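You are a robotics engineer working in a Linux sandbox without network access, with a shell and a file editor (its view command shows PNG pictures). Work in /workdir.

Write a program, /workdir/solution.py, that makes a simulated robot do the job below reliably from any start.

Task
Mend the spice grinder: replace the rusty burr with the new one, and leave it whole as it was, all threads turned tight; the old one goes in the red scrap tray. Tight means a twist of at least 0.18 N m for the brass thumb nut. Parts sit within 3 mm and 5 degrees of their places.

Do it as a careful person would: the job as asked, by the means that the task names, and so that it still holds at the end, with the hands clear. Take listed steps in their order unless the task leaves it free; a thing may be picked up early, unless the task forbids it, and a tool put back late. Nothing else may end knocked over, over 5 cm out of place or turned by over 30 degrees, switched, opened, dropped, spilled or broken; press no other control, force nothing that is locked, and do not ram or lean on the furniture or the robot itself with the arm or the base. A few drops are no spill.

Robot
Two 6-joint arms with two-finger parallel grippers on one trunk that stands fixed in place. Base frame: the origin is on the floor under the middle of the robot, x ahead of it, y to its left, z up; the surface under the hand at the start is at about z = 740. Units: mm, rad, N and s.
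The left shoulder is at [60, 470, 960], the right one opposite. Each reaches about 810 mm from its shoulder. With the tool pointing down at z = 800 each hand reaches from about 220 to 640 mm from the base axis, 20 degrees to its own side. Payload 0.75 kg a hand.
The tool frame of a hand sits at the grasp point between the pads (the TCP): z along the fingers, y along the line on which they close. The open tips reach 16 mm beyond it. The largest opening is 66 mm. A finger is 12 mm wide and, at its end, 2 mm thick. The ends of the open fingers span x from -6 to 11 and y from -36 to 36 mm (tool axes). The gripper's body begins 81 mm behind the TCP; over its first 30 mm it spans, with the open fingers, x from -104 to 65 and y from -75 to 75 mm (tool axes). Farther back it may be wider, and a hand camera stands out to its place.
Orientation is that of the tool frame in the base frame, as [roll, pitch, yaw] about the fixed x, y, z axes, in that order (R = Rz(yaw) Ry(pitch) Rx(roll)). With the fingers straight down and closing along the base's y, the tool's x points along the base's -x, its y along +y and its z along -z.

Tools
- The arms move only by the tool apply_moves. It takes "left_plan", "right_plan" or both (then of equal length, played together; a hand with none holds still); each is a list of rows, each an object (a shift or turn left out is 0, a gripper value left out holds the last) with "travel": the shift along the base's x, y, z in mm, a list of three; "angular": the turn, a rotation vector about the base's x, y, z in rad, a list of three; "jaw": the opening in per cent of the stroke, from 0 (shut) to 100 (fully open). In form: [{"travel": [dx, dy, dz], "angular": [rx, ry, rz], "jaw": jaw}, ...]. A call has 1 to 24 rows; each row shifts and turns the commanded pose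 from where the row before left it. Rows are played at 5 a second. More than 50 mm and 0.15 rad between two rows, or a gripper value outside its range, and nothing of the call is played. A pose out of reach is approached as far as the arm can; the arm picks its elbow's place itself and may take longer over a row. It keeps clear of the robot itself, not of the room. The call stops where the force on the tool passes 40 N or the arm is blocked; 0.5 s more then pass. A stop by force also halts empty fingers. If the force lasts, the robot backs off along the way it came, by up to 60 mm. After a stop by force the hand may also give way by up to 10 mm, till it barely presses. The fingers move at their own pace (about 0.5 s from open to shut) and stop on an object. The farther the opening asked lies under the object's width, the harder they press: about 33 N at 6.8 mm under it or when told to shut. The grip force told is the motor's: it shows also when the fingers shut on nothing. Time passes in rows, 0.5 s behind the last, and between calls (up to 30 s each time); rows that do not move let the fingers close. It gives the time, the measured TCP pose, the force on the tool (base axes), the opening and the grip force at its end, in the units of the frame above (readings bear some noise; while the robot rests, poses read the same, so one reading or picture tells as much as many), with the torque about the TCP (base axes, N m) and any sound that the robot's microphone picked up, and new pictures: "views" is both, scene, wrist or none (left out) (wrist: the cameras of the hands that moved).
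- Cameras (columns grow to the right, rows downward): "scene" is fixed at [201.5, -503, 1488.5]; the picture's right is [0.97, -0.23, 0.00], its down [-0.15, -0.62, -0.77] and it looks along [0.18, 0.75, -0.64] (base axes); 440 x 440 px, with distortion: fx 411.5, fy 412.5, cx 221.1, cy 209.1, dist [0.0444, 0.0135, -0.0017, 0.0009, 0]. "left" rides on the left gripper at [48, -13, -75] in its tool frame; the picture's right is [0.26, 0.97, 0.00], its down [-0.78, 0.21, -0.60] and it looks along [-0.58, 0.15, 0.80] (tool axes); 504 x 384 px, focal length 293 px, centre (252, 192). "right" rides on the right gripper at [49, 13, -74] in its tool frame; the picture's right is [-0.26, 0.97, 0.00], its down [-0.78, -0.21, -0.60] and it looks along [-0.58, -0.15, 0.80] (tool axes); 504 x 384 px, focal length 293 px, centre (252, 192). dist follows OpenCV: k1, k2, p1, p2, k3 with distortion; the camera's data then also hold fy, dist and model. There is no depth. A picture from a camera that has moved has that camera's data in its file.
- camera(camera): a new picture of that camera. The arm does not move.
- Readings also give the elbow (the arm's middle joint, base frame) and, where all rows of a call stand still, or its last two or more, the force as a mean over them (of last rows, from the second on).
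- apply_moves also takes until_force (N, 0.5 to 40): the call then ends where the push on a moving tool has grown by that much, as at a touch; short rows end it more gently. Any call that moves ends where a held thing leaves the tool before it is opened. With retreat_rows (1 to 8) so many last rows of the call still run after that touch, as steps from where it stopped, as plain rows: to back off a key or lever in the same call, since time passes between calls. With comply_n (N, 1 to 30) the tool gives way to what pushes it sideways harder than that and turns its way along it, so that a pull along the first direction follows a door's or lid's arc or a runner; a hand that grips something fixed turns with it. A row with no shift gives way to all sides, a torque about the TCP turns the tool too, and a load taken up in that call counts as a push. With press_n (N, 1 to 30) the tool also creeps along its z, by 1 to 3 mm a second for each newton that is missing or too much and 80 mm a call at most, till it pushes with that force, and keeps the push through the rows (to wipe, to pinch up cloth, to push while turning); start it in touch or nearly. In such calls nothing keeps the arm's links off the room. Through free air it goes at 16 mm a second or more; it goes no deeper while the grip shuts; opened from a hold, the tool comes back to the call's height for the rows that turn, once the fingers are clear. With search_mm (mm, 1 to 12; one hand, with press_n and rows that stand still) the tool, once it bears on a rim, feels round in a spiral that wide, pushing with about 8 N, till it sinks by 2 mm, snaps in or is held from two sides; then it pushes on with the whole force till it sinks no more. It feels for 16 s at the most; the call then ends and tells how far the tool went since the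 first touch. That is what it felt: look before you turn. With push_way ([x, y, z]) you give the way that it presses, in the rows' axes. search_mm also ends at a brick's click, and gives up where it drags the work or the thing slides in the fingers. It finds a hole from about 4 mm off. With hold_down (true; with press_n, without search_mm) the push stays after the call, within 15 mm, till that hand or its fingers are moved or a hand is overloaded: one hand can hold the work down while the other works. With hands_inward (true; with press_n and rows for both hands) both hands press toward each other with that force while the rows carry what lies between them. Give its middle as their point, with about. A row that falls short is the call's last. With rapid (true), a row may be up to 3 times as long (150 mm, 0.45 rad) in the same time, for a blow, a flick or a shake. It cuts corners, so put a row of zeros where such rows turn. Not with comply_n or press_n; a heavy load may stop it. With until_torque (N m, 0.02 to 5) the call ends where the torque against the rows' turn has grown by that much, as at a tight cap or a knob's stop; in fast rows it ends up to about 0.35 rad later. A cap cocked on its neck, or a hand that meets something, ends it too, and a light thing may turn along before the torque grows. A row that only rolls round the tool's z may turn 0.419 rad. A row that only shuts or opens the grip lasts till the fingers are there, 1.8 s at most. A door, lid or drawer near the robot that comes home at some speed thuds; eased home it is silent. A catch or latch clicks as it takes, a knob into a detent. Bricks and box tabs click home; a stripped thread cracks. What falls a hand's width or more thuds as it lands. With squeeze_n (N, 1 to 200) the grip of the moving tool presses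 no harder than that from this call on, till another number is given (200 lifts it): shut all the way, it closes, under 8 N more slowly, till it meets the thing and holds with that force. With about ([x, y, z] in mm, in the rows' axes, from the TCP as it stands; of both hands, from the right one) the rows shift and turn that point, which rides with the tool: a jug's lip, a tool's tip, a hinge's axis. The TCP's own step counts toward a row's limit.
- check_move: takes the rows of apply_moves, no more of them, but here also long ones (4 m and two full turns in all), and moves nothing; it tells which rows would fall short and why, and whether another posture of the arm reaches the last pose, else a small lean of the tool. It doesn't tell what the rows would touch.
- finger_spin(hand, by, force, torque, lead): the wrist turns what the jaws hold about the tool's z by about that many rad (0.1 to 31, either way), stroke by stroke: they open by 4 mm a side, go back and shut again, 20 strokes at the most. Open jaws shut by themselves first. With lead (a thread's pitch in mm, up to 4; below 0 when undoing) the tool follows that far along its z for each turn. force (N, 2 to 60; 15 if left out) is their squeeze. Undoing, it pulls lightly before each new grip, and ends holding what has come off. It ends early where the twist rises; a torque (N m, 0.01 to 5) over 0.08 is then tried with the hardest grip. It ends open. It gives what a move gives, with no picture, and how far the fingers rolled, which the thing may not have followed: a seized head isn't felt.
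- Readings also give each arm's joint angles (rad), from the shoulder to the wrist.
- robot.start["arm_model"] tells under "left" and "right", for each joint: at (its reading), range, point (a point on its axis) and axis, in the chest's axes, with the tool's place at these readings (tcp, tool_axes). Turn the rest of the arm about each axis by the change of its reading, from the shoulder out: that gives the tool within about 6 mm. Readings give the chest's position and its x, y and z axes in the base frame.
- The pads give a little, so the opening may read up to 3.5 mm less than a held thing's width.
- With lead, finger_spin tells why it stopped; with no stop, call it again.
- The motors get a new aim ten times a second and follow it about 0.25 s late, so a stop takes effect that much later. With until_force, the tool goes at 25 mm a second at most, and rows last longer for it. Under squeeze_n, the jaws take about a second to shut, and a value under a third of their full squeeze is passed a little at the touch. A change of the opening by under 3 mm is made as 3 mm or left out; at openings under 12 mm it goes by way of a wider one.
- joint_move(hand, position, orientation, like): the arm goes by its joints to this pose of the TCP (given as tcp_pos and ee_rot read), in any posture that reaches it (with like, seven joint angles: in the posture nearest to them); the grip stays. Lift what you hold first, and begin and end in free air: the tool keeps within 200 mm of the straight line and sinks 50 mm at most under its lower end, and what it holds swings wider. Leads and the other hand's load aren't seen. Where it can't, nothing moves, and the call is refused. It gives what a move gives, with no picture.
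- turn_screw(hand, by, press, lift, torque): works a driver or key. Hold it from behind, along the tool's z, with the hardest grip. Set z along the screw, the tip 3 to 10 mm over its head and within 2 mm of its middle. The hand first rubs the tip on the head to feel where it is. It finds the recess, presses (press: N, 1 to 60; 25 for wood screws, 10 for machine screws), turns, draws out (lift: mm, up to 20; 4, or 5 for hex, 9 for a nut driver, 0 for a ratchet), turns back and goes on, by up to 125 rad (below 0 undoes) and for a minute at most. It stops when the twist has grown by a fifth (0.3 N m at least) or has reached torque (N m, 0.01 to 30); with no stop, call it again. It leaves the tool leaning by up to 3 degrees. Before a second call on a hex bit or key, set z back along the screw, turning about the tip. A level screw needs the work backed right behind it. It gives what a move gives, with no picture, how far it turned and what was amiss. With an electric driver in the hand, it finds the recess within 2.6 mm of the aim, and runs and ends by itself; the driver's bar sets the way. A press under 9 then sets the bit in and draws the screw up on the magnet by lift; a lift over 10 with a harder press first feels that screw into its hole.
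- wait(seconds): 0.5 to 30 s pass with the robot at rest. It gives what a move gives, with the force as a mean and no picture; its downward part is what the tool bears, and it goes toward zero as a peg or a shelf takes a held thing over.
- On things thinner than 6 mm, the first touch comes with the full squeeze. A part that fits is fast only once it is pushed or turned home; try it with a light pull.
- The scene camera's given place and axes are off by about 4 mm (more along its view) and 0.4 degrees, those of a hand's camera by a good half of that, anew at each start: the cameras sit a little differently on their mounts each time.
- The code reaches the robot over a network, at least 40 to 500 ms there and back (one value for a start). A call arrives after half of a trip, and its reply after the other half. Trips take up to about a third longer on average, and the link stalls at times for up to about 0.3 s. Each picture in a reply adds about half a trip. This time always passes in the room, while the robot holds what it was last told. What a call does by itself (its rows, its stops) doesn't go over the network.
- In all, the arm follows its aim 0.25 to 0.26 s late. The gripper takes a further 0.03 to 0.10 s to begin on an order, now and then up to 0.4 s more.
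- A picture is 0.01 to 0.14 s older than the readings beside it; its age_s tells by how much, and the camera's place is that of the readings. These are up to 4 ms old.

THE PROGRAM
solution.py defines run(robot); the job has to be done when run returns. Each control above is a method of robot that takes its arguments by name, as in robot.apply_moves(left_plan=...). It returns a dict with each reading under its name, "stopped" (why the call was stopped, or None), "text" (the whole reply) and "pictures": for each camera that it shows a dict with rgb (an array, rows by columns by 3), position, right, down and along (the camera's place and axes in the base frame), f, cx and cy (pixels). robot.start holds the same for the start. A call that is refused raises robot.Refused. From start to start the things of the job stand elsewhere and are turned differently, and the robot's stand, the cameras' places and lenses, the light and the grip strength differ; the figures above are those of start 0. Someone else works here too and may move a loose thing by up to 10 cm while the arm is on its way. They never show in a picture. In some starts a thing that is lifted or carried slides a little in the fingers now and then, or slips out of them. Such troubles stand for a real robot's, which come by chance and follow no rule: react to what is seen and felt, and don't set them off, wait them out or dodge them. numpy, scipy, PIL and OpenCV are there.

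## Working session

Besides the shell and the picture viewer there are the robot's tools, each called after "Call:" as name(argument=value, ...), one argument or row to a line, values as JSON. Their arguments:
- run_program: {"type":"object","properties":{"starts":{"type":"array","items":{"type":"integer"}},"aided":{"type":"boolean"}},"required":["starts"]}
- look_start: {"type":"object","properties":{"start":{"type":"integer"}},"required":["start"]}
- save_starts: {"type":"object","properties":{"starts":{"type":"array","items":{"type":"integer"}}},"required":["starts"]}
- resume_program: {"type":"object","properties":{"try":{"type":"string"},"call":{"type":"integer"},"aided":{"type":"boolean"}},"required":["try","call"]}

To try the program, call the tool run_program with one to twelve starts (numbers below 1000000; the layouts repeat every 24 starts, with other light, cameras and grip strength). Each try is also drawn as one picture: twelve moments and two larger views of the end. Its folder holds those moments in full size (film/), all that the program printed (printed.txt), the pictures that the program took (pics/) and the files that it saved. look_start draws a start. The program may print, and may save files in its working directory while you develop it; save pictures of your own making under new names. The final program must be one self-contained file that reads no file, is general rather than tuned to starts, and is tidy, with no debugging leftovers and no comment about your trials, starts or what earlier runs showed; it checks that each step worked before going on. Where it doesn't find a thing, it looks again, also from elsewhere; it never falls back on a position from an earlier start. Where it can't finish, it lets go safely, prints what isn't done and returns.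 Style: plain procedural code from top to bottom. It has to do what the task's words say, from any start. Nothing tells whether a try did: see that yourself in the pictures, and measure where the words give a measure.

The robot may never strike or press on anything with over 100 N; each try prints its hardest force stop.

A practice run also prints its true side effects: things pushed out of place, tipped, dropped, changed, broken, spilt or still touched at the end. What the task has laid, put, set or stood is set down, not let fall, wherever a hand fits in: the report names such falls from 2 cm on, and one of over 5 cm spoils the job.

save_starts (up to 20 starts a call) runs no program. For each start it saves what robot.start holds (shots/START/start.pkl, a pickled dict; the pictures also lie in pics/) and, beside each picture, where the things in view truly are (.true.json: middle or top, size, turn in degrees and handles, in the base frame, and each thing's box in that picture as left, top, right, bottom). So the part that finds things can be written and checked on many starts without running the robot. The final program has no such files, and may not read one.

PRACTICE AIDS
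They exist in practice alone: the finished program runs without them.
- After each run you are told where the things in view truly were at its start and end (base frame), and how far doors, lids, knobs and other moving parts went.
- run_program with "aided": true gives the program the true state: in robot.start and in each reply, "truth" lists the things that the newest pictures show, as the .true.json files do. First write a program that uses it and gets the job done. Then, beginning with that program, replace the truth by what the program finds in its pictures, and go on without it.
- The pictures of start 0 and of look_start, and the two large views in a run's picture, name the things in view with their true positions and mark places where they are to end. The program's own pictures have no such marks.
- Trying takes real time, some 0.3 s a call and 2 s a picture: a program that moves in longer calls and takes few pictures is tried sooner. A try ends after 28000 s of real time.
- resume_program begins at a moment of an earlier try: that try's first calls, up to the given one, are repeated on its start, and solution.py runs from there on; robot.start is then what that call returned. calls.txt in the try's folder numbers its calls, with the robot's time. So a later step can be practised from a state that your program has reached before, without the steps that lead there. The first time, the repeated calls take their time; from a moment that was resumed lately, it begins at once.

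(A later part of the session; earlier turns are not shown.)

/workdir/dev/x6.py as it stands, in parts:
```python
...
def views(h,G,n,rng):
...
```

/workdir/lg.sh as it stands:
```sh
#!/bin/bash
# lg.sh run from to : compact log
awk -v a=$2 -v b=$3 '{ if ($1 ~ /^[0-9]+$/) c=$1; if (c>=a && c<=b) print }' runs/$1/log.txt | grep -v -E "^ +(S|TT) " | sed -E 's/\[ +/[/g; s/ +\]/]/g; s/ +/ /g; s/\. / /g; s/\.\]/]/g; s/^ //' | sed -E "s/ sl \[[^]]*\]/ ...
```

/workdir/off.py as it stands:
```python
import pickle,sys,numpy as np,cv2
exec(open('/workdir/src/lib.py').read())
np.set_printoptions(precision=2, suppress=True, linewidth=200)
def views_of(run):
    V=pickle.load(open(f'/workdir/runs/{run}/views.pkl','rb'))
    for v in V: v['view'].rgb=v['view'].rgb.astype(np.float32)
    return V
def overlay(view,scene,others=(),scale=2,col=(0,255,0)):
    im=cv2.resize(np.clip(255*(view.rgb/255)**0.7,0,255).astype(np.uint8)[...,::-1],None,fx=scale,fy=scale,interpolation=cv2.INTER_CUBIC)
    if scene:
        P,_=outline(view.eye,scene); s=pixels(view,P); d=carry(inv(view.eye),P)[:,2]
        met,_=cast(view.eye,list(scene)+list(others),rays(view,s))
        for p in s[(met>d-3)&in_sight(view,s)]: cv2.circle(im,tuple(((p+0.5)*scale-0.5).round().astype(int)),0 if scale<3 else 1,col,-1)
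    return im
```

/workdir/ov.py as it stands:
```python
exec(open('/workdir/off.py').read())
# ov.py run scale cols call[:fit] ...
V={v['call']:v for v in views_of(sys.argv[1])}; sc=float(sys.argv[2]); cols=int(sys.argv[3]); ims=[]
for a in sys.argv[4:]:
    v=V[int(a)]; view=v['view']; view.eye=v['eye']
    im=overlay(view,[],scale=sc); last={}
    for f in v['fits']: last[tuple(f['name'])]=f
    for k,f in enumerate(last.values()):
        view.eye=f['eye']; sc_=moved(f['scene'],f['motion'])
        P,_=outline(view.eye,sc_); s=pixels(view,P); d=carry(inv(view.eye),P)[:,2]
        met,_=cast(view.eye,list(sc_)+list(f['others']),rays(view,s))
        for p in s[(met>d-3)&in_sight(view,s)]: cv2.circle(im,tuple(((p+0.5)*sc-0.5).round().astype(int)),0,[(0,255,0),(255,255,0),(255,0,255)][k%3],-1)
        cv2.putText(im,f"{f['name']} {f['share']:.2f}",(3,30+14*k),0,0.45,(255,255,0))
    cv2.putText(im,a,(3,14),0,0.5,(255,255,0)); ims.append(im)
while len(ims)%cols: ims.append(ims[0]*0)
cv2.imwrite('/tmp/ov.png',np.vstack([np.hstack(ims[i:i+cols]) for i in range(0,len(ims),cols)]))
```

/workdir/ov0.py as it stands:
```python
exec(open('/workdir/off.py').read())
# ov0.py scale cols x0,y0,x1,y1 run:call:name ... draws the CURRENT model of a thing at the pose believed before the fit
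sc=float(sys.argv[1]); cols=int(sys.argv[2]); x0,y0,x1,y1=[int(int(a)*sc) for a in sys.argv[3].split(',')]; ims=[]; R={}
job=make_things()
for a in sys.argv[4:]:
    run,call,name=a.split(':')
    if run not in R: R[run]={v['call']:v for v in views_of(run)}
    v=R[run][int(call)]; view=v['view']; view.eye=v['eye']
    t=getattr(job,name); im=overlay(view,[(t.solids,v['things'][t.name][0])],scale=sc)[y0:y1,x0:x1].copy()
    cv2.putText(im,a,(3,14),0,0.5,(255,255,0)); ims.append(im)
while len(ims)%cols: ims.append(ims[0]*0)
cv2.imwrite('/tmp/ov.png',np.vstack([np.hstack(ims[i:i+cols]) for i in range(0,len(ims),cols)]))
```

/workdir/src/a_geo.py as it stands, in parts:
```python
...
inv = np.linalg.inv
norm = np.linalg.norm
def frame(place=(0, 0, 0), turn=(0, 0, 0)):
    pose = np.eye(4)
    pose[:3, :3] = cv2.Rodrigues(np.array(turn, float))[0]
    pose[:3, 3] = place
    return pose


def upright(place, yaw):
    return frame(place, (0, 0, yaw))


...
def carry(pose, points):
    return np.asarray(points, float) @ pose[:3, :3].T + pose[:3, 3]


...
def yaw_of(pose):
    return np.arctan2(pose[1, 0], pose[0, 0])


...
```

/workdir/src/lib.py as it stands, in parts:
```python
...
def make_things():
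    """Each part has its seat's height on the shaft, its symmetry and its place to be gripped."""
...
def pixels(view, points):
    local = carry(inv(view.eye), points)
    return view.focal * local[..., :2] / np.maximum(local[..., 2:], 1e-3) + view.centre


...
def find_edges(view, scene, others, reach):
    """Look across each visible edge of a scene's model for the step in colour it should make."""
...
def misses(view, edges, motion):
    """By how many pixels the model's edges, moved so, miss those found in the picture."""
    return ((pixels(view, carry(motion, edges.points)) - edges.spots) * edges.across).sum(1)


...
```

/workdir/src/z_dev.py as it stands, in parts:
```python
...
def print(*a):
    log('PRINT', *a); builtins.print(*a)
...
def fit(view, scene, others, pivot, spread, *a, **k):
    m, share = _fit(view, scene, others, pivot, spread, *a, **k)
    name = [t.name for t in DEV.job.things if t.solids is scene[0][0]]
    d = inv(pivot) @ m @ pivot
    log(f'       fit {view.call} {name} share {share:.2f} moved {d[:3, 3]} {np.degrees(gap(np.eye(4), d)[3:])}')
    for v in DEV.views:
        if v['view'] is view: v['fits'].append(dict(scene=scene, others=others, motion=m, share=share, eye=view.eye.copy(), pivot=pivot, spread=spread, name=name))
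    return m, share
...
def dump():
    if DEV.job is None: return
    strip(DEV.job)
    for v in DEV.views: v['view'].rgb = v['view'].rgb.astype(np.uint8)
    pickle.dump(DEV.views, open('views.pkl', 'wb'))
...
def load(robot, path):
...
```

View /tmp/ov.png

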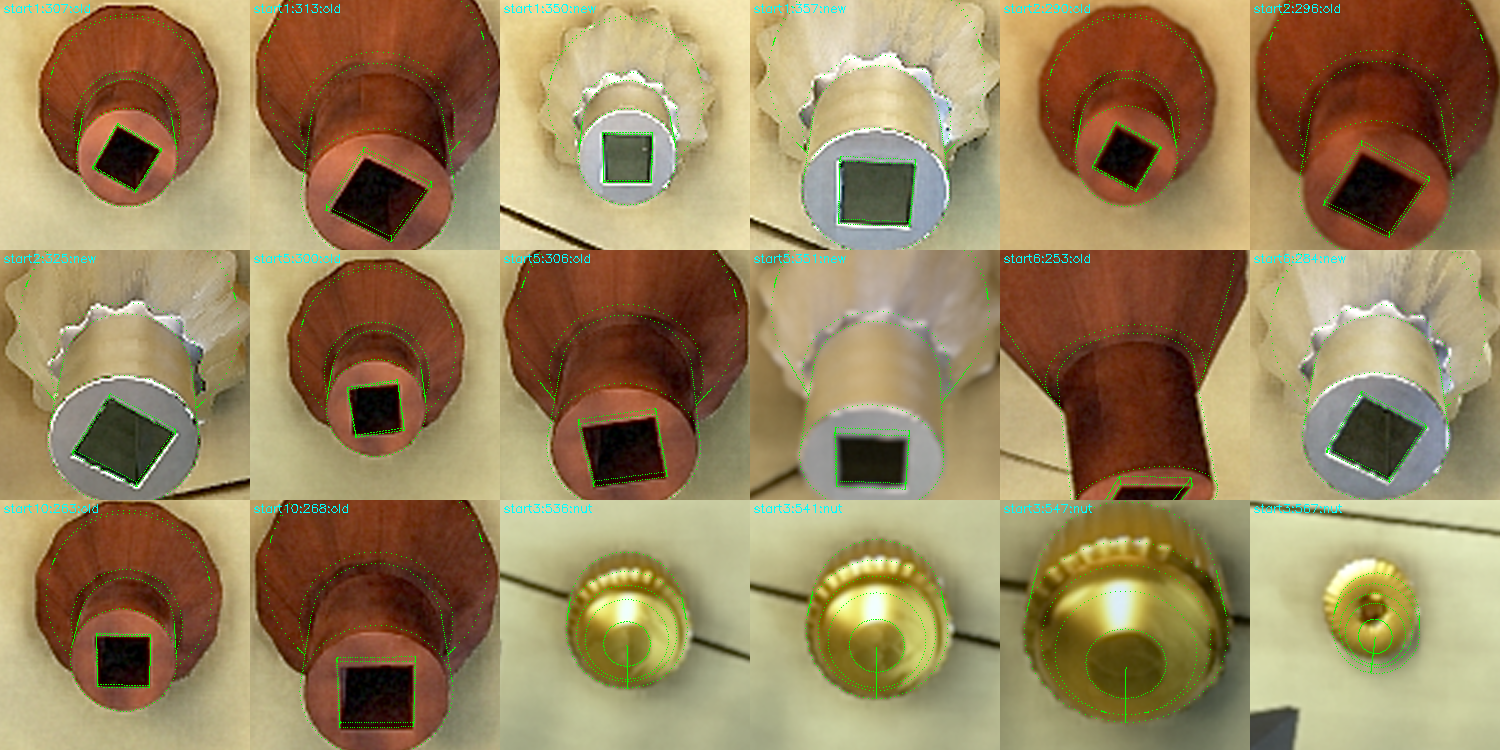

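```bash
cd /workdir && for s in 1 9; do c=$(grep -m1 "in the way" -B1 runs/021_start$s/log.txt | head -1 | awk '{print $1}'); ./lg.sh 021_start$s $((c-6)) $((c-1)) 130 | grep -v -E "steady_look|^fit"; echo; done; echo BASE; for s in 0 9; do grep -E "^==|TT spice" runs/021_start$s/log.txt | paste - - | awk '{print $2,$3,$4,$5,$6, $(NF-6),$(NF-5),$(NF-3)}'; done; echo HOPPER; for s in 6 7 1; do ./lg.sh 021_start$s 0 700 | grep -E "^T copper" | awk '{printf "%s ", $(NF-4)}'; echo; done
```

```text
327 631.8 r set_down/put_in_tray [523.3 -164.9 790.1] q5 -0.25 w 17.0 F [-2.1 -1.9 -0.2] M [2 2 -3] 
328 633.4 r nudge/settle [524 -164.6 789.1] q5 -0.25 w 17.0 F [0.4 -0.5 -0.9] M [3 3 2] 
329 635.0 r nudge/settle [524.6 -163.9 787.7] q5 -0.25 w 17.0 F [2.6 2.5 -1.9] M [-3 2 4] 
330 636.5 r settle/set_down [522.3 -164.5 788.9] q5 -0.24 w 17.0 F [2.2 0.6 -2.1] M [-3 3 0] 
331 637.8 r settle/set_down [525.8 -162 795.4] q5 -0.24 w 17.0 F [-0.3 -1 -2.3] M [2 1 3] 
332 640.1 r lower/set_down [528.9 -159.5 789.7] q5 -0.24 w 17.0 F [1.4 0.4 0.4] M [-3 4 -1] 

T rusty burr [-2.5 -0.4 1.4] tool [0.9 -2.1 -1.7] yaw 0.8 tilt 1 vs 0.5
225 430.4 l set_down/put_in_tray [437.8 -20.7 786.1] q5 0.03 w 16.9 F [-0.9 1.7 -0.5] M [2 -2 -4] 
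226 431.6 l settle/set_down [437.5 -21.9 782.9] q5 0.03 w 16.9 F [2.5 -4.1 -1.5] M [7 0 0] 
227 432.9 l settle/set_down [438.5 -22.6 789.5] q5 0.03 w 16.9 F [-0.1 -0.5 -3.1] M [-2 -2 -1] 
228 435.0 l lower/set_down [442.1 -27.4 788] q5 0.03 w 16.9 F [-0.4 -1 0] M [2 6 0] 

BASE
bearings: call 68 t 136.0 [362.0, 90.0, -132.0
done thumb nut: call 163 [362.0, 90.0, -132.0
done crank: call 189 t [362.0, 90.0, -132.0
done hopper: call 213 t [362.0, 90.0, -132.0
done rusty burr: call 272 [362.0, 90.0, -132.0
done new burr: call 314 [362.0, 90.0, -132.0
done hopper: call 365 t [362.0, 90.0, -132.0
done crank: call 424 t [362.0, 90.0, -132.0
done thumb nut: call 544 [358.0, 90.0, -135.0
bearings: call 63 t 148.7 [531.0, 301.0, -85.0
done thumb nut: call 149 [531.0, 301.0, -85.0
done crank: call 174 t [531.0, 301.0, -85.0
done hopper: call 199 t [531.0, 301.0, -85.0
done rusty burr: call 242 [531.0, 301.0, -85.0
done new burr: call 287 [531.0, 301.0, -85.0
done hopper: call 337 t [531.0, 301.0, -85.0
done crank: call 380 t [531.0, 301.0, -85.0
done thumb nut: call 534 [529.0, 298.0, -87.0
HOPPER
0.0 -0.0 -0.0 0.7 -0.1 0.0 0.3 
1.3 1.3 0.9 1.1 1.7 1.1 1.1 
-0.2 0.2 0.1 -0.5 0.1 -0.6 -0.3 
```

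```bash
cd /workdir && for s in 6 5 2 7; do grep -E "^==|TT copper" runs/021_start$s/log.txt | paste - - | awk '{printf "%s:%s ", $3, $(NF-3)}'; echo; done; c=$(grep "== done hopper" runs/021_start6/log.txt | tail -1 | awk '{print $5}'); ./lg.sh 021_start6 $((c-16)) $c 170 | grep -v steady; c=$(grep "== done crank" runs/021_start9/log.txt | tail -1 | awk '{print $5}');  ./lg.sh 021_start9 $((c+38)) $((c+75)) 150 | grep -v -E "steady|^fit|nudge"
```

```text
call:-47.0 thumb:-47.0 crank::-47.0 hopper::-85.0 rusty:-85.0 new:-85.0 hopper::-44.0 crank::-44.0 thumb:-44.0 
call:-93.0 thumb:-93.0 crank::-94.0 hopper::-142.0 rusty:-142.0 new:-142.0 hopper::-93.0 crank::-93.0 thumb:-93.0 
call:-58.0 thumb:-58.0 crank::-58.0 hopper::-124.0 rusty:-124.0 new:-124.0 hopper::-58.0 crank::-58.0 thumb:-58.0 
call:-62.0 thumb:-62.0 crank::-62.0 hopper::-148.0 rusty:-148.0 new:-148.0 hopper::-63.0 crank::-63.0 call:-51.0 
423 698.6 l nudge/settle [534.3 216.7 953.5] q5 1.21 w 20.0 F [3 -1.7 -2.3] M [-2 3 0] rel [2.5 -0 138.9] [-0.2 0.3 0.2]
424 699.8 l settle/slide_on [532.4 217.7 953.8] q5 1.21 w 20.0 F [4.8 -2.5 -1.8] M [3 -1 4] rel [-0.2 -0.9 139.2] [-0.4 0.8 0.2]
425 701.2 l nudge/settle [531.4 219.2 958.3] q5 1.20 w 20.0 F [4.8 -2.7 -2] M [3 2 3] rel [-0.7 -0.1 143.7] [0 -0.1 -0.1]
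426 702.5 l nudge/settle [529.8 220.4 958.6] q5 1.20 w 20.0 F [-0.1 0 -4.4] M [-3 -2 2] rel [-3.5 -0.6 144] [-0.1 0.5 -0.1]
427 703.9 l nudge/settle [531.7 219.4 964.5] q5 1.20 w 20.0 F [-0.4 0.1 -2.9] M [1 0 2] rel [-0.6 0.4 149.8] [0.2 -0.2 -0.1]
428 705.3 l nudge/settle [531.3 219.4 963.1] q5 1.20 w 20.0 F [-2.8 0.6 -3] M [-3 0 3] rel [-0.9 -0 148.5] [0 -0.1 -0.1]
429 706.7 l nudge/settle [532.3 219.1 963.3] q5 1.20 w 20.0 F [-1.9 -0.7 -3.2] M [6 1 0] rel [0.2 0.6 148.7] [0.2 -0.3 -0.1]
STOP 430 stopped in row 10 (left hand): the force on the tool changed by as much as was asked; the commanded pose now lies on the row's line, as far along as the tool got
430 709.6 l lower/slide_on [532.6 217.5 936.4] q5 1.20 w 20.0 F [0 -1.1 -4.9] M [-7 -8 1] rel [2.2 -0.2 121.7] [0.1 -0.8 -0.2]
T copper hopper [-0.7 2.3 -0.8] tool [-1 2.2 0.8] yaw 0.3 tilt 1 vs 0.8
TEXT 433 the left tool went since the first touch: [0.6, -1.2, -1.8]
433 729.9 l slide_on/mount [533.9 216.3 913.8] q5 1.26 w 20.0 F [1.8 1.9 8.5] M [30 45 5] rel [4.4 1 99.2] [1 -1.1 3.2]
434 731.3 l set_jaw/let_go [523.7 199.3 913] q5 1.24 w 40.0 F [-1.2 1.4 -1] M [0 -5 2] 
435 732.9 l mount/put [521.7 200.5 948.7] q5 1.24 w 40.0 F [-0.5 0.8 -1.3] M [1 -2 3] 
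fit 437 ['grinder'] share 0.61 moved [2 -1.9 -0.1] [0.1 0.1 -0.2]
fit 437 ['hopper'] share 0.79 moved [0.1 -0.1 -5.6] [-0.1 0 0.3]
fit 437 ['hopper'] share 0.79 moved [0.1 0 0.2] [-0 0 0.2]
fit 437 ['hopper'] share 0.19 moved [0.4 -0.3 -3.5] [0 0.9 0.4]
fit 437 ['hopper'] share 0.65 moved [0.2 -0.1 -7.7] [0.1 0.2 -0]
438 736.1 l mount/put [521.1 200.7 973.6] q5 1.24 w 40.0 F [0 0.7 -1.3] M [2 -5 3] 
== done hopper: call 438 t 736.1 real 696 cpu 40
T brass thumb nut [3.3 -0.7 0.1] tool [-3.3 0.7 -0.1] yaw -86.9 tilt 0 vs 0.1
STOP 425 stopped in row 5 (left hand): the force on the tool changed by as much as was asked; the commanded pose now lies on the row's line, as far al
425 734.1 l lower/slide_on [529.8 302.8 953.9] q5 -0.16 w 25.4 F [-2 0 -0.9] M [5 -1 -3] rel [0.4 -2.2 196.5] [-0.1 -0.3 59.9]
T brass thumb nut [2.1 -0.9 0.1] tool [-2.3 0.2 -0.1] yaw -86.9 tilt 0 vs 0.3
STOP 428 stopped in row 2 (left hand): it sank and bears again, or is held from two sides; the commanded pose is now the measured one
TEXT 428 the left tool went since the first touch: [-3.7, 2.9, -6.1]
428 743.2 l slide_on/mount [528.4 304.5 947.2] q5 -0.16 w 25.2 F [-0.7 -0.7 2] M [-4 -2 6] rel [-1.3 -2.9 189.7] [1.4 -0.7 60]
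429 744.7 l set_jaw/let_go [528.3 304.5 947.2] q5 -0.16 w 46.3 F [-1.3 -0.1 0.9] M [-3 2 3] 
430 746.9 l roll/regrip_nut [528.9 303.1 940.5] q5 2.58 w 46.3 F [4.2 -0.1 0.5] M [0 1 -1] 
433 750.1 l settle/regrip_nut [528.9 306.3 955.9] q5 2.59 w 46.3 F [-3.3 0.5 0.6] M [-4 -1 -1] 
434 751.4 l settle/regrip_nut [531.1 303.2 948.3] q5 2.60 w 46.3 F [-2.6 1.7 -0.7] M [0 0 -2] 
435 752.8 l set_jaw/close_on [531.2 303.1 948.4] q5 2.60 w 27.0 F [-1.8 0.7 1.5] M [14 -1 0] 
436 756.2 l roll/tighten [531.3 303.4 947.6] q5 -2.57 w 27.2 F [-1.5 1 4.2] M [6 11 2] rel [-0.5 -1 189.5] [0.4 1.5 63.1]
437 757.6 l set_jaw/let_go [532.6 301.9 947.6] q5 -2.58 w 46.1 F [1.1 -0.7 1.6] M [-1 4 4] 
438 761.1 l roll/regrip_nut [532.6 299.6 940.1] q5 2.57 w 46.1 F [2.4 -1.4 -0.7] M [-3 -2 -2] 
441 764.1 l settle/regrip_nut [530.5 305.9 950.3] q5 2.58 w 46.1 F [3.6 -1 0.2] M [-1 2 -1] 
446 771.4 l set_jaw/close_on [530.5 303.9 951.6] q5 2.57 w 25.2 F [-1.3 0.5 -0.9] M [4 4 4] 
447 774.9 l roll/tighten [530.4 303.5 951.2] q5 -2.61 w 25.2 F [-0.8 -0.1 2.4] M [7 0 6] rel [-0.4 -1.1 189.1] [-0.1 1 62.7]
448 776.3 l set_jaw/let_go [532.5 302.2 950.9] q5 -2.62 w 46.3 F [3.1 0.5 0.3] M [3 3 1] 
449 779.7 l roll/regrip_nut [532.4 299.7 947.7] q5 2.57 w 46.3 F [3.6 -1.8 0.4] M [1 1 0] 
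453 784.8 l set_jaw/close_on [529 305.3 949.3] q5 2.58 w 27.0 F [0.8 -0.7 -0.3] M [0 -6 -1] 
454 788.4 l roll/tighten [526.7 300.9 948.8] q5 -2.60 w 27.0 F [-0.4 -1.5 0.2] M [9 16 5] rel [1.5 -2.6 188.1] [0 1.3 62.5]
455 789.8 l set_jaw/let_go [529 305.1 949] q5 -2.60 w 46.1 F [-0.4 -0.5 -0.3] M [-2 1 3] 
```

```bash
cd /workdir && for s in 0 1 2 3 5 6 7 9 10 11; do echo "start$s: $(./lg.sh 021_start$s 0 620 220 | awk '/ lower\/slide_on/ || / slide_on\/mount/ {match($0,/rel \[[^]]*\]/); r=substr($0,RSTART+5,RLENGTH-6); match($0,/F \[[^]]*\]/); split(substr($0,RSTART+3,RLENGTH-4),f," "); printf "%s(%s F%s) ", ($4 ~ /lower/ ? "L" : "SEARCH"), r, f[3]} /^== done/ && p {printf "| "} / lower\/slide_on/ {p=1}')"; done; echo; for s in 0 1 2 5 6 9 10 11; do echo "start$s: $(./lg.sh 021_start$s 0 720 220 | awk '/ roll\/tighten/ {match($0,/M \[[^]]*\]/); split(substr($0,RSTART+3,RLENGTH-4),f," "); match($0,/q5 [^ ]*/); printf "%s:%s ", substr($0,RSTART+3,RLENGTH-3), f[3]} /^STOP.*torque/ {printf "STOP "}')"; done
```

```text
start0: L(-0.2 0.8 99.6 F0.5) | L(-1.1 -0.4 137.1 F-2.6) SEARCH(1 -1.3 101.6 F2) | L(0.7 -0 169.9 F0.2) L(0.7 -0 169.4 F-1.1) | L(0.5 0.1 190.2 F0.8) | 
start1: L(-1.1 -0.1 176.3 F-3.5) SEARCH(-0.3 -0.2 109.1 F1.4) L(-0.5 0.1 98 F1.5) | L(2 -0.9 122.4 F-1.8) SEARCH(1.2 -0.4 100.5 F2.3) | L(0.5 0.2 175.4 F1.6) SEARCH(1.4 -0.2 170.1 F5) | L(-1.2 -0.3 190.5 F-2.4) 
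start2: L(0.2 0 166.6 F-3.2) SEARCH(0.7 0.7 98.1 F4.9) | L(1.3 -0.9 121 F-3.5) SEARCH(3.2 0 100.4 F8) | L(0.5 -0.5 172 F2.5) | L(1 -0.2 195.9 F-2) SEARCH(-2.6 -1.1 189.8 F2.6) | 
start3: L(-0 0.6 179.7 F-2.1) SEARCH(-0.5 -0.8 106.5 F2.6) L(-0.7 -0.9 98.4 F-2.7) | L(1.2 0.7 125.2 F2.2) SEARCH(1.2 -0.9 100.8 F3.5) | L(0.1 -1.3 193.1 F-0.8) SEARCH(2.4 -0.8 192.6 F9.7) L(2.3 -0.9 192.5 F0.8) SEARCH(3.3 0.5 192.9 F8.4) L(3.4 0.7 192.8 F3) SEARCH(4.3 2 192.9 F7.8) L(4.2 2.5 193 F3.1) SEARCH(8.4 -1 173.2 F3.3) | 
start5: L(-0.3 -0.8 178.1 F-2.9) SEARCH(-0.5 -0.3 108.2 F2.2) L(-0.6 -0.6 98.9 F0) | L(0.4 0.4 123.5 F-3) SEARCH(1 1 99.6 F4) | L(1.6 -1.8 191.8 F-2) SEARCH(1.8 -0.8 172.1 F1.7) | L(-0.4 -0.7 195.1 F-0.7) SEARCH(0.2 -0.8 189.9 F4) | 
start6: L(-0.9 -0.4 195.1 F-0.3) SEARCH(2 1.5 123.3 F0.5) L(2.3 1.5 107.4 F-3.2) SEARCH(3.2 1.8 98.8 F4.9) | L(2.2 -0.2 121.7 F-4.9) SEARCH(4.4 1 99.2 F8.5) | L(-0.4 0 181.4 F2.9) SEARCH(-0.5 0.6 172.8 F2.8) | L(1.7 0.8 195.4 F3.7) SEARCH(0.2 1.3 190.2 F4.7) | 
start7: L(-0.4 -0.4 180.6 F-1.6) SEARCH(0.2 -0.3 110 F2.5) L(-0.5 -0.4 98.7 F1.5) | L(3 1.9 124.1 F-1.4) SEARCH(3.2 1.6 100.1 F3.5) | L(-0.1 0.4 176.2 F-3.4) SEARCH(0.6 1 170.7 F10.4) | L(-0.2 0.1 194.7 F-0.9) SEARCH(-0.7 0.4 189.8 F10.8) 
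start9: L(0.5 0.9 99.3 F1.4) | L(0.4 2.7 124.5 F3.8) SEARCH(0 1.2 100.2 F4.1) | L(1 -1.1 170.1 F1) | L(0.4 -2.2 196.5 F-0.9) SEARCH(-1.3 -2.9 189.7 F2) | 
start10: L(0.3 0.7 98.5 F1.9) | L(0.1 0.7 100.6 F2.1) | L(0.1 -0.4 169.7 F1.6) | L(-0.5 -1 191.6 F-1.8) | 
start11: L(-0.1 -0.4 178.6 F-4.1) SEARCH(0 0.5 108.8 F2.5) L(-0.1 -0 99.4 F1.7) | L(0.2 -0.3 102.4 F-2.2) | L(0.1 0.7 178 F-0.2) SEARCH(0.9 0.6 168.7 F4.8) | L(0 -0.4 189.4 F2.7) | 

start0: -2.58:4 -2.60:4 -2.59:5 -2.59:8 -2.59:6 -2.60:6 -2.59:3 STOP 0.62:-30 0.60:37 0.56:38 
start1: -2.58:4 -2.61:2 -2.59:6 -2.59:7 -2.59:7 -2.59:5 -2.61:3 STOP -0.29:-24 -0.31:21 -0.36:25 -0.41:16 -0.46:16 -0.52:8 -0.57:1 STOP 2.42:-30 2.40:37 2.35:36 
start2: -2.60:5 -2.60:6 -2.59:6 -2.59:4 -2.60:5 -2.60:6 -2.60:6 STOP 0.53:-1 0.50:46 0.46:46 
start5: -2.59:3 -2.59:3 -2.58:2 -2.59:3 -2.61:6 -2.60:4 -2.60:7 STOP 0.52:-28 0.51:37 0.46:39 
start6: -2.60:5 -2.60:5 -2.59:5 -2.59:5 -2.58:4 -2.60:6 -2.60:7 STOP 0.75:-27 0.74:33 0.69:30 0.64:41 0.59:45 
start9: -2.57:2 -2.61:6 -2.60:5 -2.60:3 -2.59:5 -2.60:6 -2.60:5 STOP 0.82:-23 0.80:0 0.75:7 0.69:16 0.65:13 0.59:17 0.55:26 STOP 2.43:-17 2.40:23 2.35:6 2.30:14 2.25:21 2.21:20 2.16:25 STOP 2.56:-18 2.55:42 2.49:40 
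start10: -2.58:8 -2.60:2 -2.57:4 -2.59:3 -2.59:0 -2.60:3 -2.59:5 STOP 0.55:-35 0.53:34 0.47:45 
start11: -2.58:3 -2.59:7 -2.59:8 -2.59:5 -2.59:4 -2.59:4 -2.60:8 STOP -0.10:-17 -0.13:39 -0.18:41 
```

```bash
cd /workdir && for s in 3 5 6 7 0; do echo start$s; ./lg.sh 021_start$s 0 700 | grep -E "^T grinder crank" | awk '{printf "[%s %s %s y%s t%s] ", $8,$9,$10,$12,$14}' | sed 's/\[\[/[/g; s/\] y/ y/g'; echo; done; grep -E "fit [0-9]+ \['crank" runs/021_start3/log.txt | sed -E 's/ +/ /g' | head; python3 - <<'EOF'
exec(open('/workdir/off.py').read())
V=views_of('021_start3'); print([v['call'] for v in V if v.get('held')=='crank'])
EOF
```

```text
start3
[2.8 -0.3 3.8 y-0.0 t6] [5.6 1.5 5.8 y0.3 t11] [-4.7 5.1 -3.9 y-3.9 t0] [-7 2.6 -2.6 y-3.1 t2] [-7.1 1.8 -1.4 y-3.0 t1] [-7.2 2.7 -1.8 y-3.3 t1] [-6.8 1.9 -1.2 y-3.2 t1] [-6.8 1.1 -2.7 y-2.0 t1] [-7.1 1.4 -2.6 y-1.9 t3] [-6.7 0.9 -2.5 y-1.6 t3] 
start5
[-3.2 0.6 4 y1.1 t6] [-0.8 0.8 4.1 y0.9 t5] [2.7 -0.2 1.1 y0.5 t0] [-0.3 0.3 0.2 y0.6 t1] [-0.5 0.8 1.1 y0.9 t0] [0.1 1.2 0.3 y0.2 t0] [0.4 1 0.6 y0.3 t0] 
start6
[-1.5 0.5 3.6 y0.9 t6] [-0.3 1.4 2.7 y1.2 t6] [-0.4 0.4 0.6 y0.3 t0] [-0.9 0.5 1.8 y0.3 t1] [-1.5 -0.1 1.9 y0.1 t0] [-0.8 0.1 0.9 y0.4 t1] [-1.4 0.7 1.4 y0.4 t0] 
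start7
[-2.1 1 3.2 y2.0 t6] [2.6 3 3.8 y1.9 t6] [4.3 1.4 0.2 y1.3 t0] [-0.5 0.3 0 y1.1 t1] [-0.8 0.6 -0.6 y0.8 t1] [-1.1 -0 -0.6 y1.0 t0] [-0.2 0.6 -1 y0.8 t0] 
start0
[-1.8 -0.1 3.3 y1.2 t7] [-3.4 -0.4 3.8 y1.1 t6] [-0.9 -2.2 -2.2 y-1.5 t0] [0.2 -1.3 -3.1 y-1.0 t0] [-0.3 -1.5 -2.7 y-1.3 t1] [0.2 -1.1 -2.9 y-0.7 t0] 
 fit 432 ['crank'] share 0.92 moved [-0.1 0.7 -2.6] [0. 0.1 0. ]
 fit 436 ['crank'] share 0.95 moved [ 1.2 0.3 -4. ] [-0.1 0.2 0.1]
 fit 485 ['crank'] share 0.84 moved [ 0.2 -0.3 -4.1] [0.1 3.6 3.3]
 fit 485 ['crank'] share 0.88 moved [-0.2 -0.4 -0.6] [ 0.1 -1.9 3.2]
 fit 485 ['crank'] share 0.88 moved [ 0.3 -0.3 -6.2] [0.1 8.7 3.3]
 fit 485 ['crank'] share 0.88 moved [ 0.4 -0.3 -6.9] [0.1 8.8 3.3]
[211, 217, 444, 448, 457, 465, 468, 472, 476, 480]
```

```bash
cd /workdir && ./lg.sh 021_start3 428 444 130 | grep -v steady; python3 ov.py 021_start3 1 2 432 436; cp /tmp/ov.png /tmp/a.png; python3 ov0.py 1 2 0,0,504,384 021_start3:444:crank 021_start3:448:crank; python3 -c "
import cv2,numpy as np; cv2.imwrite('/tmp/ov.png',np.vstack([cv2.imread('/tmp/a.png'),cv2.imread('/tmp/ov.png')]))"
```

```text
428 633.5 l set_jaw/reach_for [448.6 245.6 977.3] q5 -0.08 w 48.1 F [-0.1 -0.5 -0.7] M [-1 0 -4] 
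429 637.0 l travel/reach_for [469.4 596.5 817.8] q5 -0.02 w 48.1 F [0.3 -0.4 0.7] M [0 1 1] 
430 637.8 l reset_aim/reach_for [467.6 596 814.6] q5 -0.02 w 48.1 F [0.4 -0.5 -0.4] M [2 -1 1] 
fit 432 ['crank'] share 0.92 moved [-0.1 0.7 -2.6] [0 0.1 0]
433 640.0 l reach_for/take [460.9 594.8 778.3] q5 -0.03 w 48.1 F [0.3 0 1.9] M [-3 3 5] 
434 641.6 l reach_for/take [457.6 596.6 755.5] q5 -0.02 w 48.1 F [-1.4 -0.3 1] M [-3 -1 3] 
fit 436 ['crank'] share 0.95 moved [1.2 0.3 -4] [-0.1 0.2 0.1]
437 643.8 l nudge/settle [458.2 597.1 755] q5 -0.02 w 48.0 F [-10.3 -3.3 10.4] M [-30 -1 -16] 
438 645.0 l nudge/settle [458.5 597 754.9] q5 -0.03 w 47.8 F [-16 -3.1 15.9] M [-44 12 -30] 
439 646.2 l nudge/settle [459.1 596.8 754.4] q5 -0.03 w 47.6 F [-20 -3 21.2] M [-60 25 -54] 
440 647.5 l nudge/settle [459.3 596.9 754.4] q5 -0.03 w 47.6 F [-20.3 -3.7 20.7] M [-55 18 -51] 
441 648.7 l nudge/settle [460.4 597 754.6] q5 -0.03 w 47.8 F [-22.5 -5.1 22.4] M [-64 23 -60] 
442 649.9 l set_jaw/close_on [474.5 592.7 754.8] q5 -0.01 w 20.5 F [-6.6 -3.2 11.2] M [-1 37 4] 
T grinder crank [2.8 6.3 4] tool [-4.7 5.1 -3.9] yaw -3.9 tilt 0 vs 0.1
```

View /tmp/ov.png

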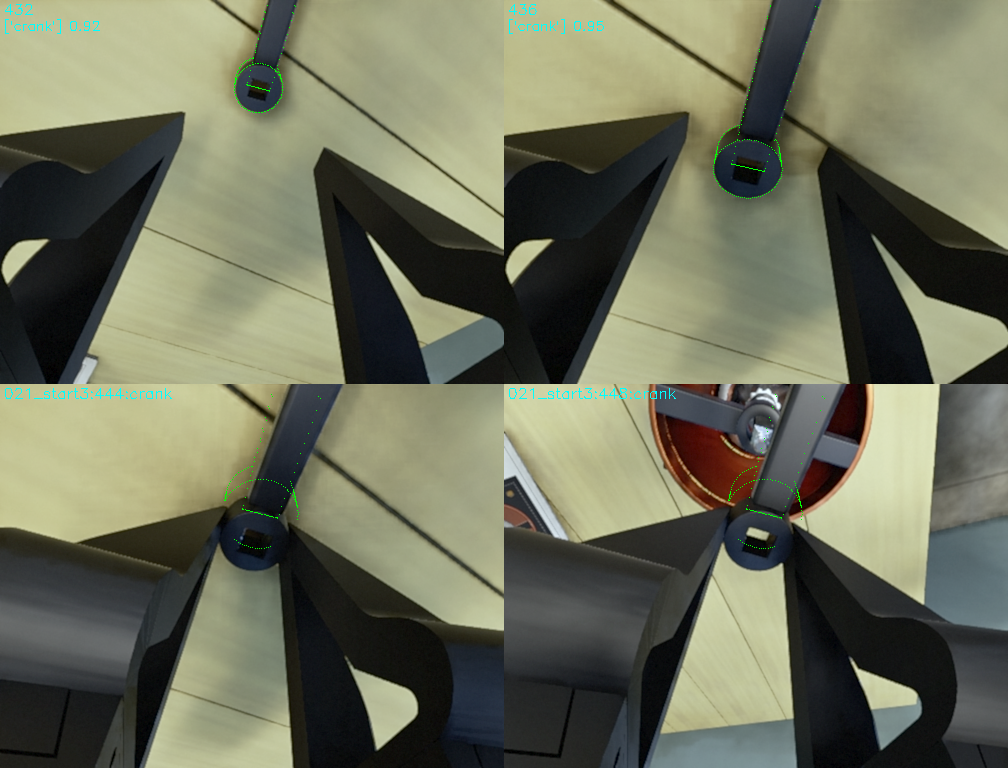

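```bash
cd /workdir && cat > extract.py <<'EOF'
exec(open('/workdir/off.py').read())
import glob,os
out=[]
for d in sorted(glob.glob(f'/workdir/runs/{sys.argv[1]}_*')):
    V=pickle.load(open(d+'/views.pkl','rb')); run=os.path.basename(d)
    for v in V:
        if v['call']>640: continue
        small=[f for f in v['fits'] if f['name']!=['grinder']]
        if small or v.get('held'):
            v['run']=run; v['view'].arm=None; v['view'].mask=v['view'].mask.copy()
            for f in v['fits']: f['others']=None; f['pose']=f['scene'][0][1]; f['scene']=None
            out.append(v)
pickle.dump(out,open(f'/workdir/dev/small_{sys.argv[1]}.pkl','wb')); print(len(out))
print({n:t.get('size') for n,t in V[-1]['truth'].items()})
EOF
python3 extract.py 021
cat > scale.py <<'EOF'
exec(open('/workdir/off.py').read())
V=pickle.load(open('/workdir/dev/small_021.pkl','rb')); job=make_things()
for t in (job.old,job.new,job.hopper,job.crank,job.nut,job.tray):
    if len(sys.argv)>1 and not any(a in t.name for a in sys.argv[1:]): continue
    R=[]
    for v in V:
        fs=[f for f in v['fits'] if f['name']==[t.name]]
        if not fs or v['things'][t.name][1]!='table' or fs[-1]['share']<0.27: continue
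        tr=[x for n,x in v['truth'].items() if t.name in n and 'centre' in x][0]
        P=fs[-1]['motion']@fs[-1]['pose']
        if tr['tilt']>3 or norm(carry(P,(t.low+t.high)/2)[:2]-tr['centre'][:2])>20: continue
        view=SimpleNamespace(**vars(v['view'])); view.rgb=view.rgb.astype(np.float32); view.eye=v['eye']
        # slide the pose along the ray back to table height
        c=carry(P,(0,0,t.high[2]/2 if t is not job.crank else 6)); ray=c-view.eye[:3,3]; P=upright(P[:3,3]+ray*(740-P[2,3])/ray[2],yaw_of(P))
        m,share=fit(view,[(t.solids,P)],[],frame(carry(P,(t.low+t.high)/2)),(10,10,10,0.005,0.005,0.2))
        R.append((-ray[2],(m@P)[2,3]-740,share,v['view'].eye[1,3]))
    R=np.array(R)
    for lo,hi in ((0,112),(112,170),(170,400)):
        s=R[(R[:,0]>lo)&(R[:,0]<=hi)]
        if len(s): print(f'{t.name:11s} n {len(s):2d} dist {s[:,0].mean():.0f} dz {np.median(s[:,1]):5.1f} sd {s[:,1].std():.1f} share med {np.median(s[:,2]):.2f} min {s[:,2].min():.2f}')
EOF
python3 scale.py
```

```text
515
{'spice grinder base': [140.0, 140.0, 196.0], 'new burr': [36.0, 36.0, 36.0], 'copper hopper': [103.0, 106.0, 72.0], 'grinder crank': [109.0, 26.0, 42.0], 'brass thumb nut': [26.0, 26.0, 21.0], 'rusty burr': [36.0, 36.0, 36.0], 'scrap': [124.0, 94.0], 'leaflet': [420.0, 193.0, 265.0], 'red scrap tray': [130.0, 100.0, 30.0]}
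rusty burr  n 11 dist 82 dz   1.8 sd 2.0 share med 0.70 min 0.62
rusty burr  n 12 dist 141 dz   9.0 sd 3.7 share med 0.61 min 0.49
rusty burr  n  3 dist 176 dz  10.9 sd 0.1 share med 0.56 min 0.52
new burr    n 15 dist 91 dz  -1.3 sd 0.5 share med 0.99 min 0.94
new burr    n 15 dist 137 dz  -1.9 sd 1.0 share med 0.99 min 0.96
new burr    n 12 dist 207 dz  -4.2 sd 2.3 share med 0.98 min 0.84
hopper      n 21 dist 141 dz   1.2 sd 1.6 share med 0.56 min 0.45
hopper      n  1 dist 172 dz   0.2 sd 0.0 share med 0.61 min 0.61
crank       n 13 dist 92 dz  -2.7 sd 2.1 share med 0.72 min 0.48
crank       n 13 dist 141 dz   2.1 sd 2.6 share med 0.71 min 0.66
thumb nut   n 12 dist 88 dz   1.3 sd 2.8 share med 0.72 min 0.40
thumb nut   n 13 dist 142 dz   1.9 sd 1.8 share med 0.84 min 0.53
scrap tray  n  1 dist 166 dz   0.0 sd 0.0 share med 0.67 min 0.67
scrap tray  n 23 dist 206 dz  -0.1 sd 2.4 share med 0.73 min 0.52
```

```bash
cd /workdir && cat > resid.py <<'EOF'
exec(open('/workdir/off.py').read())
from collections import defaultdict
V=pickle.load(open('/workdir/dev/small_021.pkl','rb')); job=make_things()
for t in (job.old,job.new,job.hopper,job.crank,job.nut):
    if len(sys.argv)>1 and not any(a in t.name for a in sys.argv[1:]): continue
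    G=defaultdict(list); S=defaultdict(int)
    for v in V:
        fs=[f for f in v['fits'] if f['name']==[t.name]]
        if not fs or v['things'][t.name][1]!='table' or fs[-1]['share']<0.27: continue
        tr=[x for n,x in v['truth'].items() if t.name in n and 'centre' in x][0]
        P=fs[-1]['motion']@fs[-1]['pose']
        if tr['tilt']>3 or norm(carry(P,(t.low+t.high)/2)[:2]-tr['centre'][:2])>20: continue
        view=SimpleNamespace(**vars(v['view'])); view.rgb=view.rgb.astype(np.float32); view.eye=v['eye']
        c=carry(P,(0,0,t.high[2]/2 if t is not job.crank else 6)); ray=c-view.eye[:3,3]; P=upright(P[:3,3]+ray*(740-P[2,3])/ray[2],yaw_of(P))
        m,share=fit(view,[(t.solids,P)],[],frame(carry(P,(t.low+t.high)/2)),(10,10,0.01,0.001,0.001,0.2)); P=m@P
        e=find_edges(view,[(t.solids,P)],[],6); L=carry(inv(P),e.points)
        ctr=np.zeros_like(L); key=[]
        if t is job.crank: ctr[L[:,0]>70,0]=85
        D=L-ctr; D[:,2]=0; r=norm(D,axis=1); D/=r[:,None]
        bar=np.zeros(len(L),bool)
        if t is job.crank: bar=np.isclose(abs(L[:,1]),5.7,atol=0.01)
        if t is job.hopper: bar=np.isclose(abs(L[:,0]),5.8,atol=0.01)
        ax=1 if t is job.crank else 0
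        D[bar]=0; D[bar,ax]=np.sign(L[bar,ax])
        sens=((pixels(view,carry(P,L+0.1*D))-pixels(view,e.points))*e.across).sum(1)/0.1
        dr=-misses(view,e,np.eye(4))/sens
        rings={(a,b) for s in t.solids if s.faces is None for a,b in s.profile}
        for i in np.flatnonzero(abs(sens)>0.7):
            k=('bar',round(L[i,2],1)) if bar[i] else next((('ring',a,b) for a,b in rings if abs(a-r[i])<0.01 and abs(b-L[i,2])<0.01),('side',int(L[i,2]//6*6)))
            G[k].append(dr[i])
    print(t.name, '; '.join(f"{k[0]} {' '.join(f'{x:g}' for x in k[1:])}: n{len(g)} {np.median(g):+.2f} iqr{np.subtract(*np.percentile(g,[75,25])):.1f}" for k,g in sorted(G.items(),key=lambda kv:(kv[0][0],kv[0][-1])) if len(g)>40))
EOF
python3 resid.py
```

```text
rusty burr ring 17 0: n724 +2.07 iqr0.7; ring 17 3: n461 +2.46 iqr0.5; ring 9 36: n656 -0.01 iqr0.2; side 6: n75 +2.20 iqr0.5; side 12: n54 +1.34 iqr0.4; side 24: n75 -0.09 iqr0.2; side 30: n164 -0.02 iqr0.2; side 36: n696 -0.01 iqr0.2
new burr ring 9 36: n1925 -0.12 iqr0.2; side 30: n164 -0.17 iqr0.3; side 36: n1158 -0.10 iqr0.2
hopper bar 65: n431 +0.30 iqr0.4; bar 67.5: n462 +0.22 iqr0.3; ring 30 0: n350 +1.24 iqr4.0; ring 30 12: n52 -2.86 iqr0.7; ring 11 57: n318 -0.33 iqr0.7; ring 50.1 67.3: n1088 +0.49 iqr2.7; ring 11 72: n588 -0.08 iqr0.3; side 60: n91 -0.01 iqr1.0; side 66: n41 -0.47 iqr0.5
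crank bar 6.5: n597 -0.02 iqr0.1; bar 10: n631 -0.28 iqr0.5; ring 11.4 0: n659 -0.25 iqr0.5; ring 9 6.5: n214 +0.25 iqr1.3; ring 11.4 12: n727 -0.51 iqr0.7; ring 9 14: n158 -1.34 iqr1.3; ring 6 14: n116 +1.71 iqr2.1; ring 9 22: n69 +0.94 iqr0.5; ring 12.5 29: n196 +0.58 iqr0.5; ring 13 33: n204 +0.16 iqr0.7; ring 11 38: n361 +1.86 iqr1.4; ring 6 41.3: n131 +2.94 iqr1.3; side 0: n75 -0.73 iqr0.7; side 6: n125 -0.24 iqr0.4; side 18: n72 +0.77 iqr0.5; side 24: n110 +0.89 iqr0.5; side 30: n94 +0.74 iqr0.5; side 36: n47 +2.69 iqr1.7
thumb nut ring 13.4 0: n649 +0.08 iqr0.6; ring 13.4 14: n1539 +0.10 iqr0.7
```

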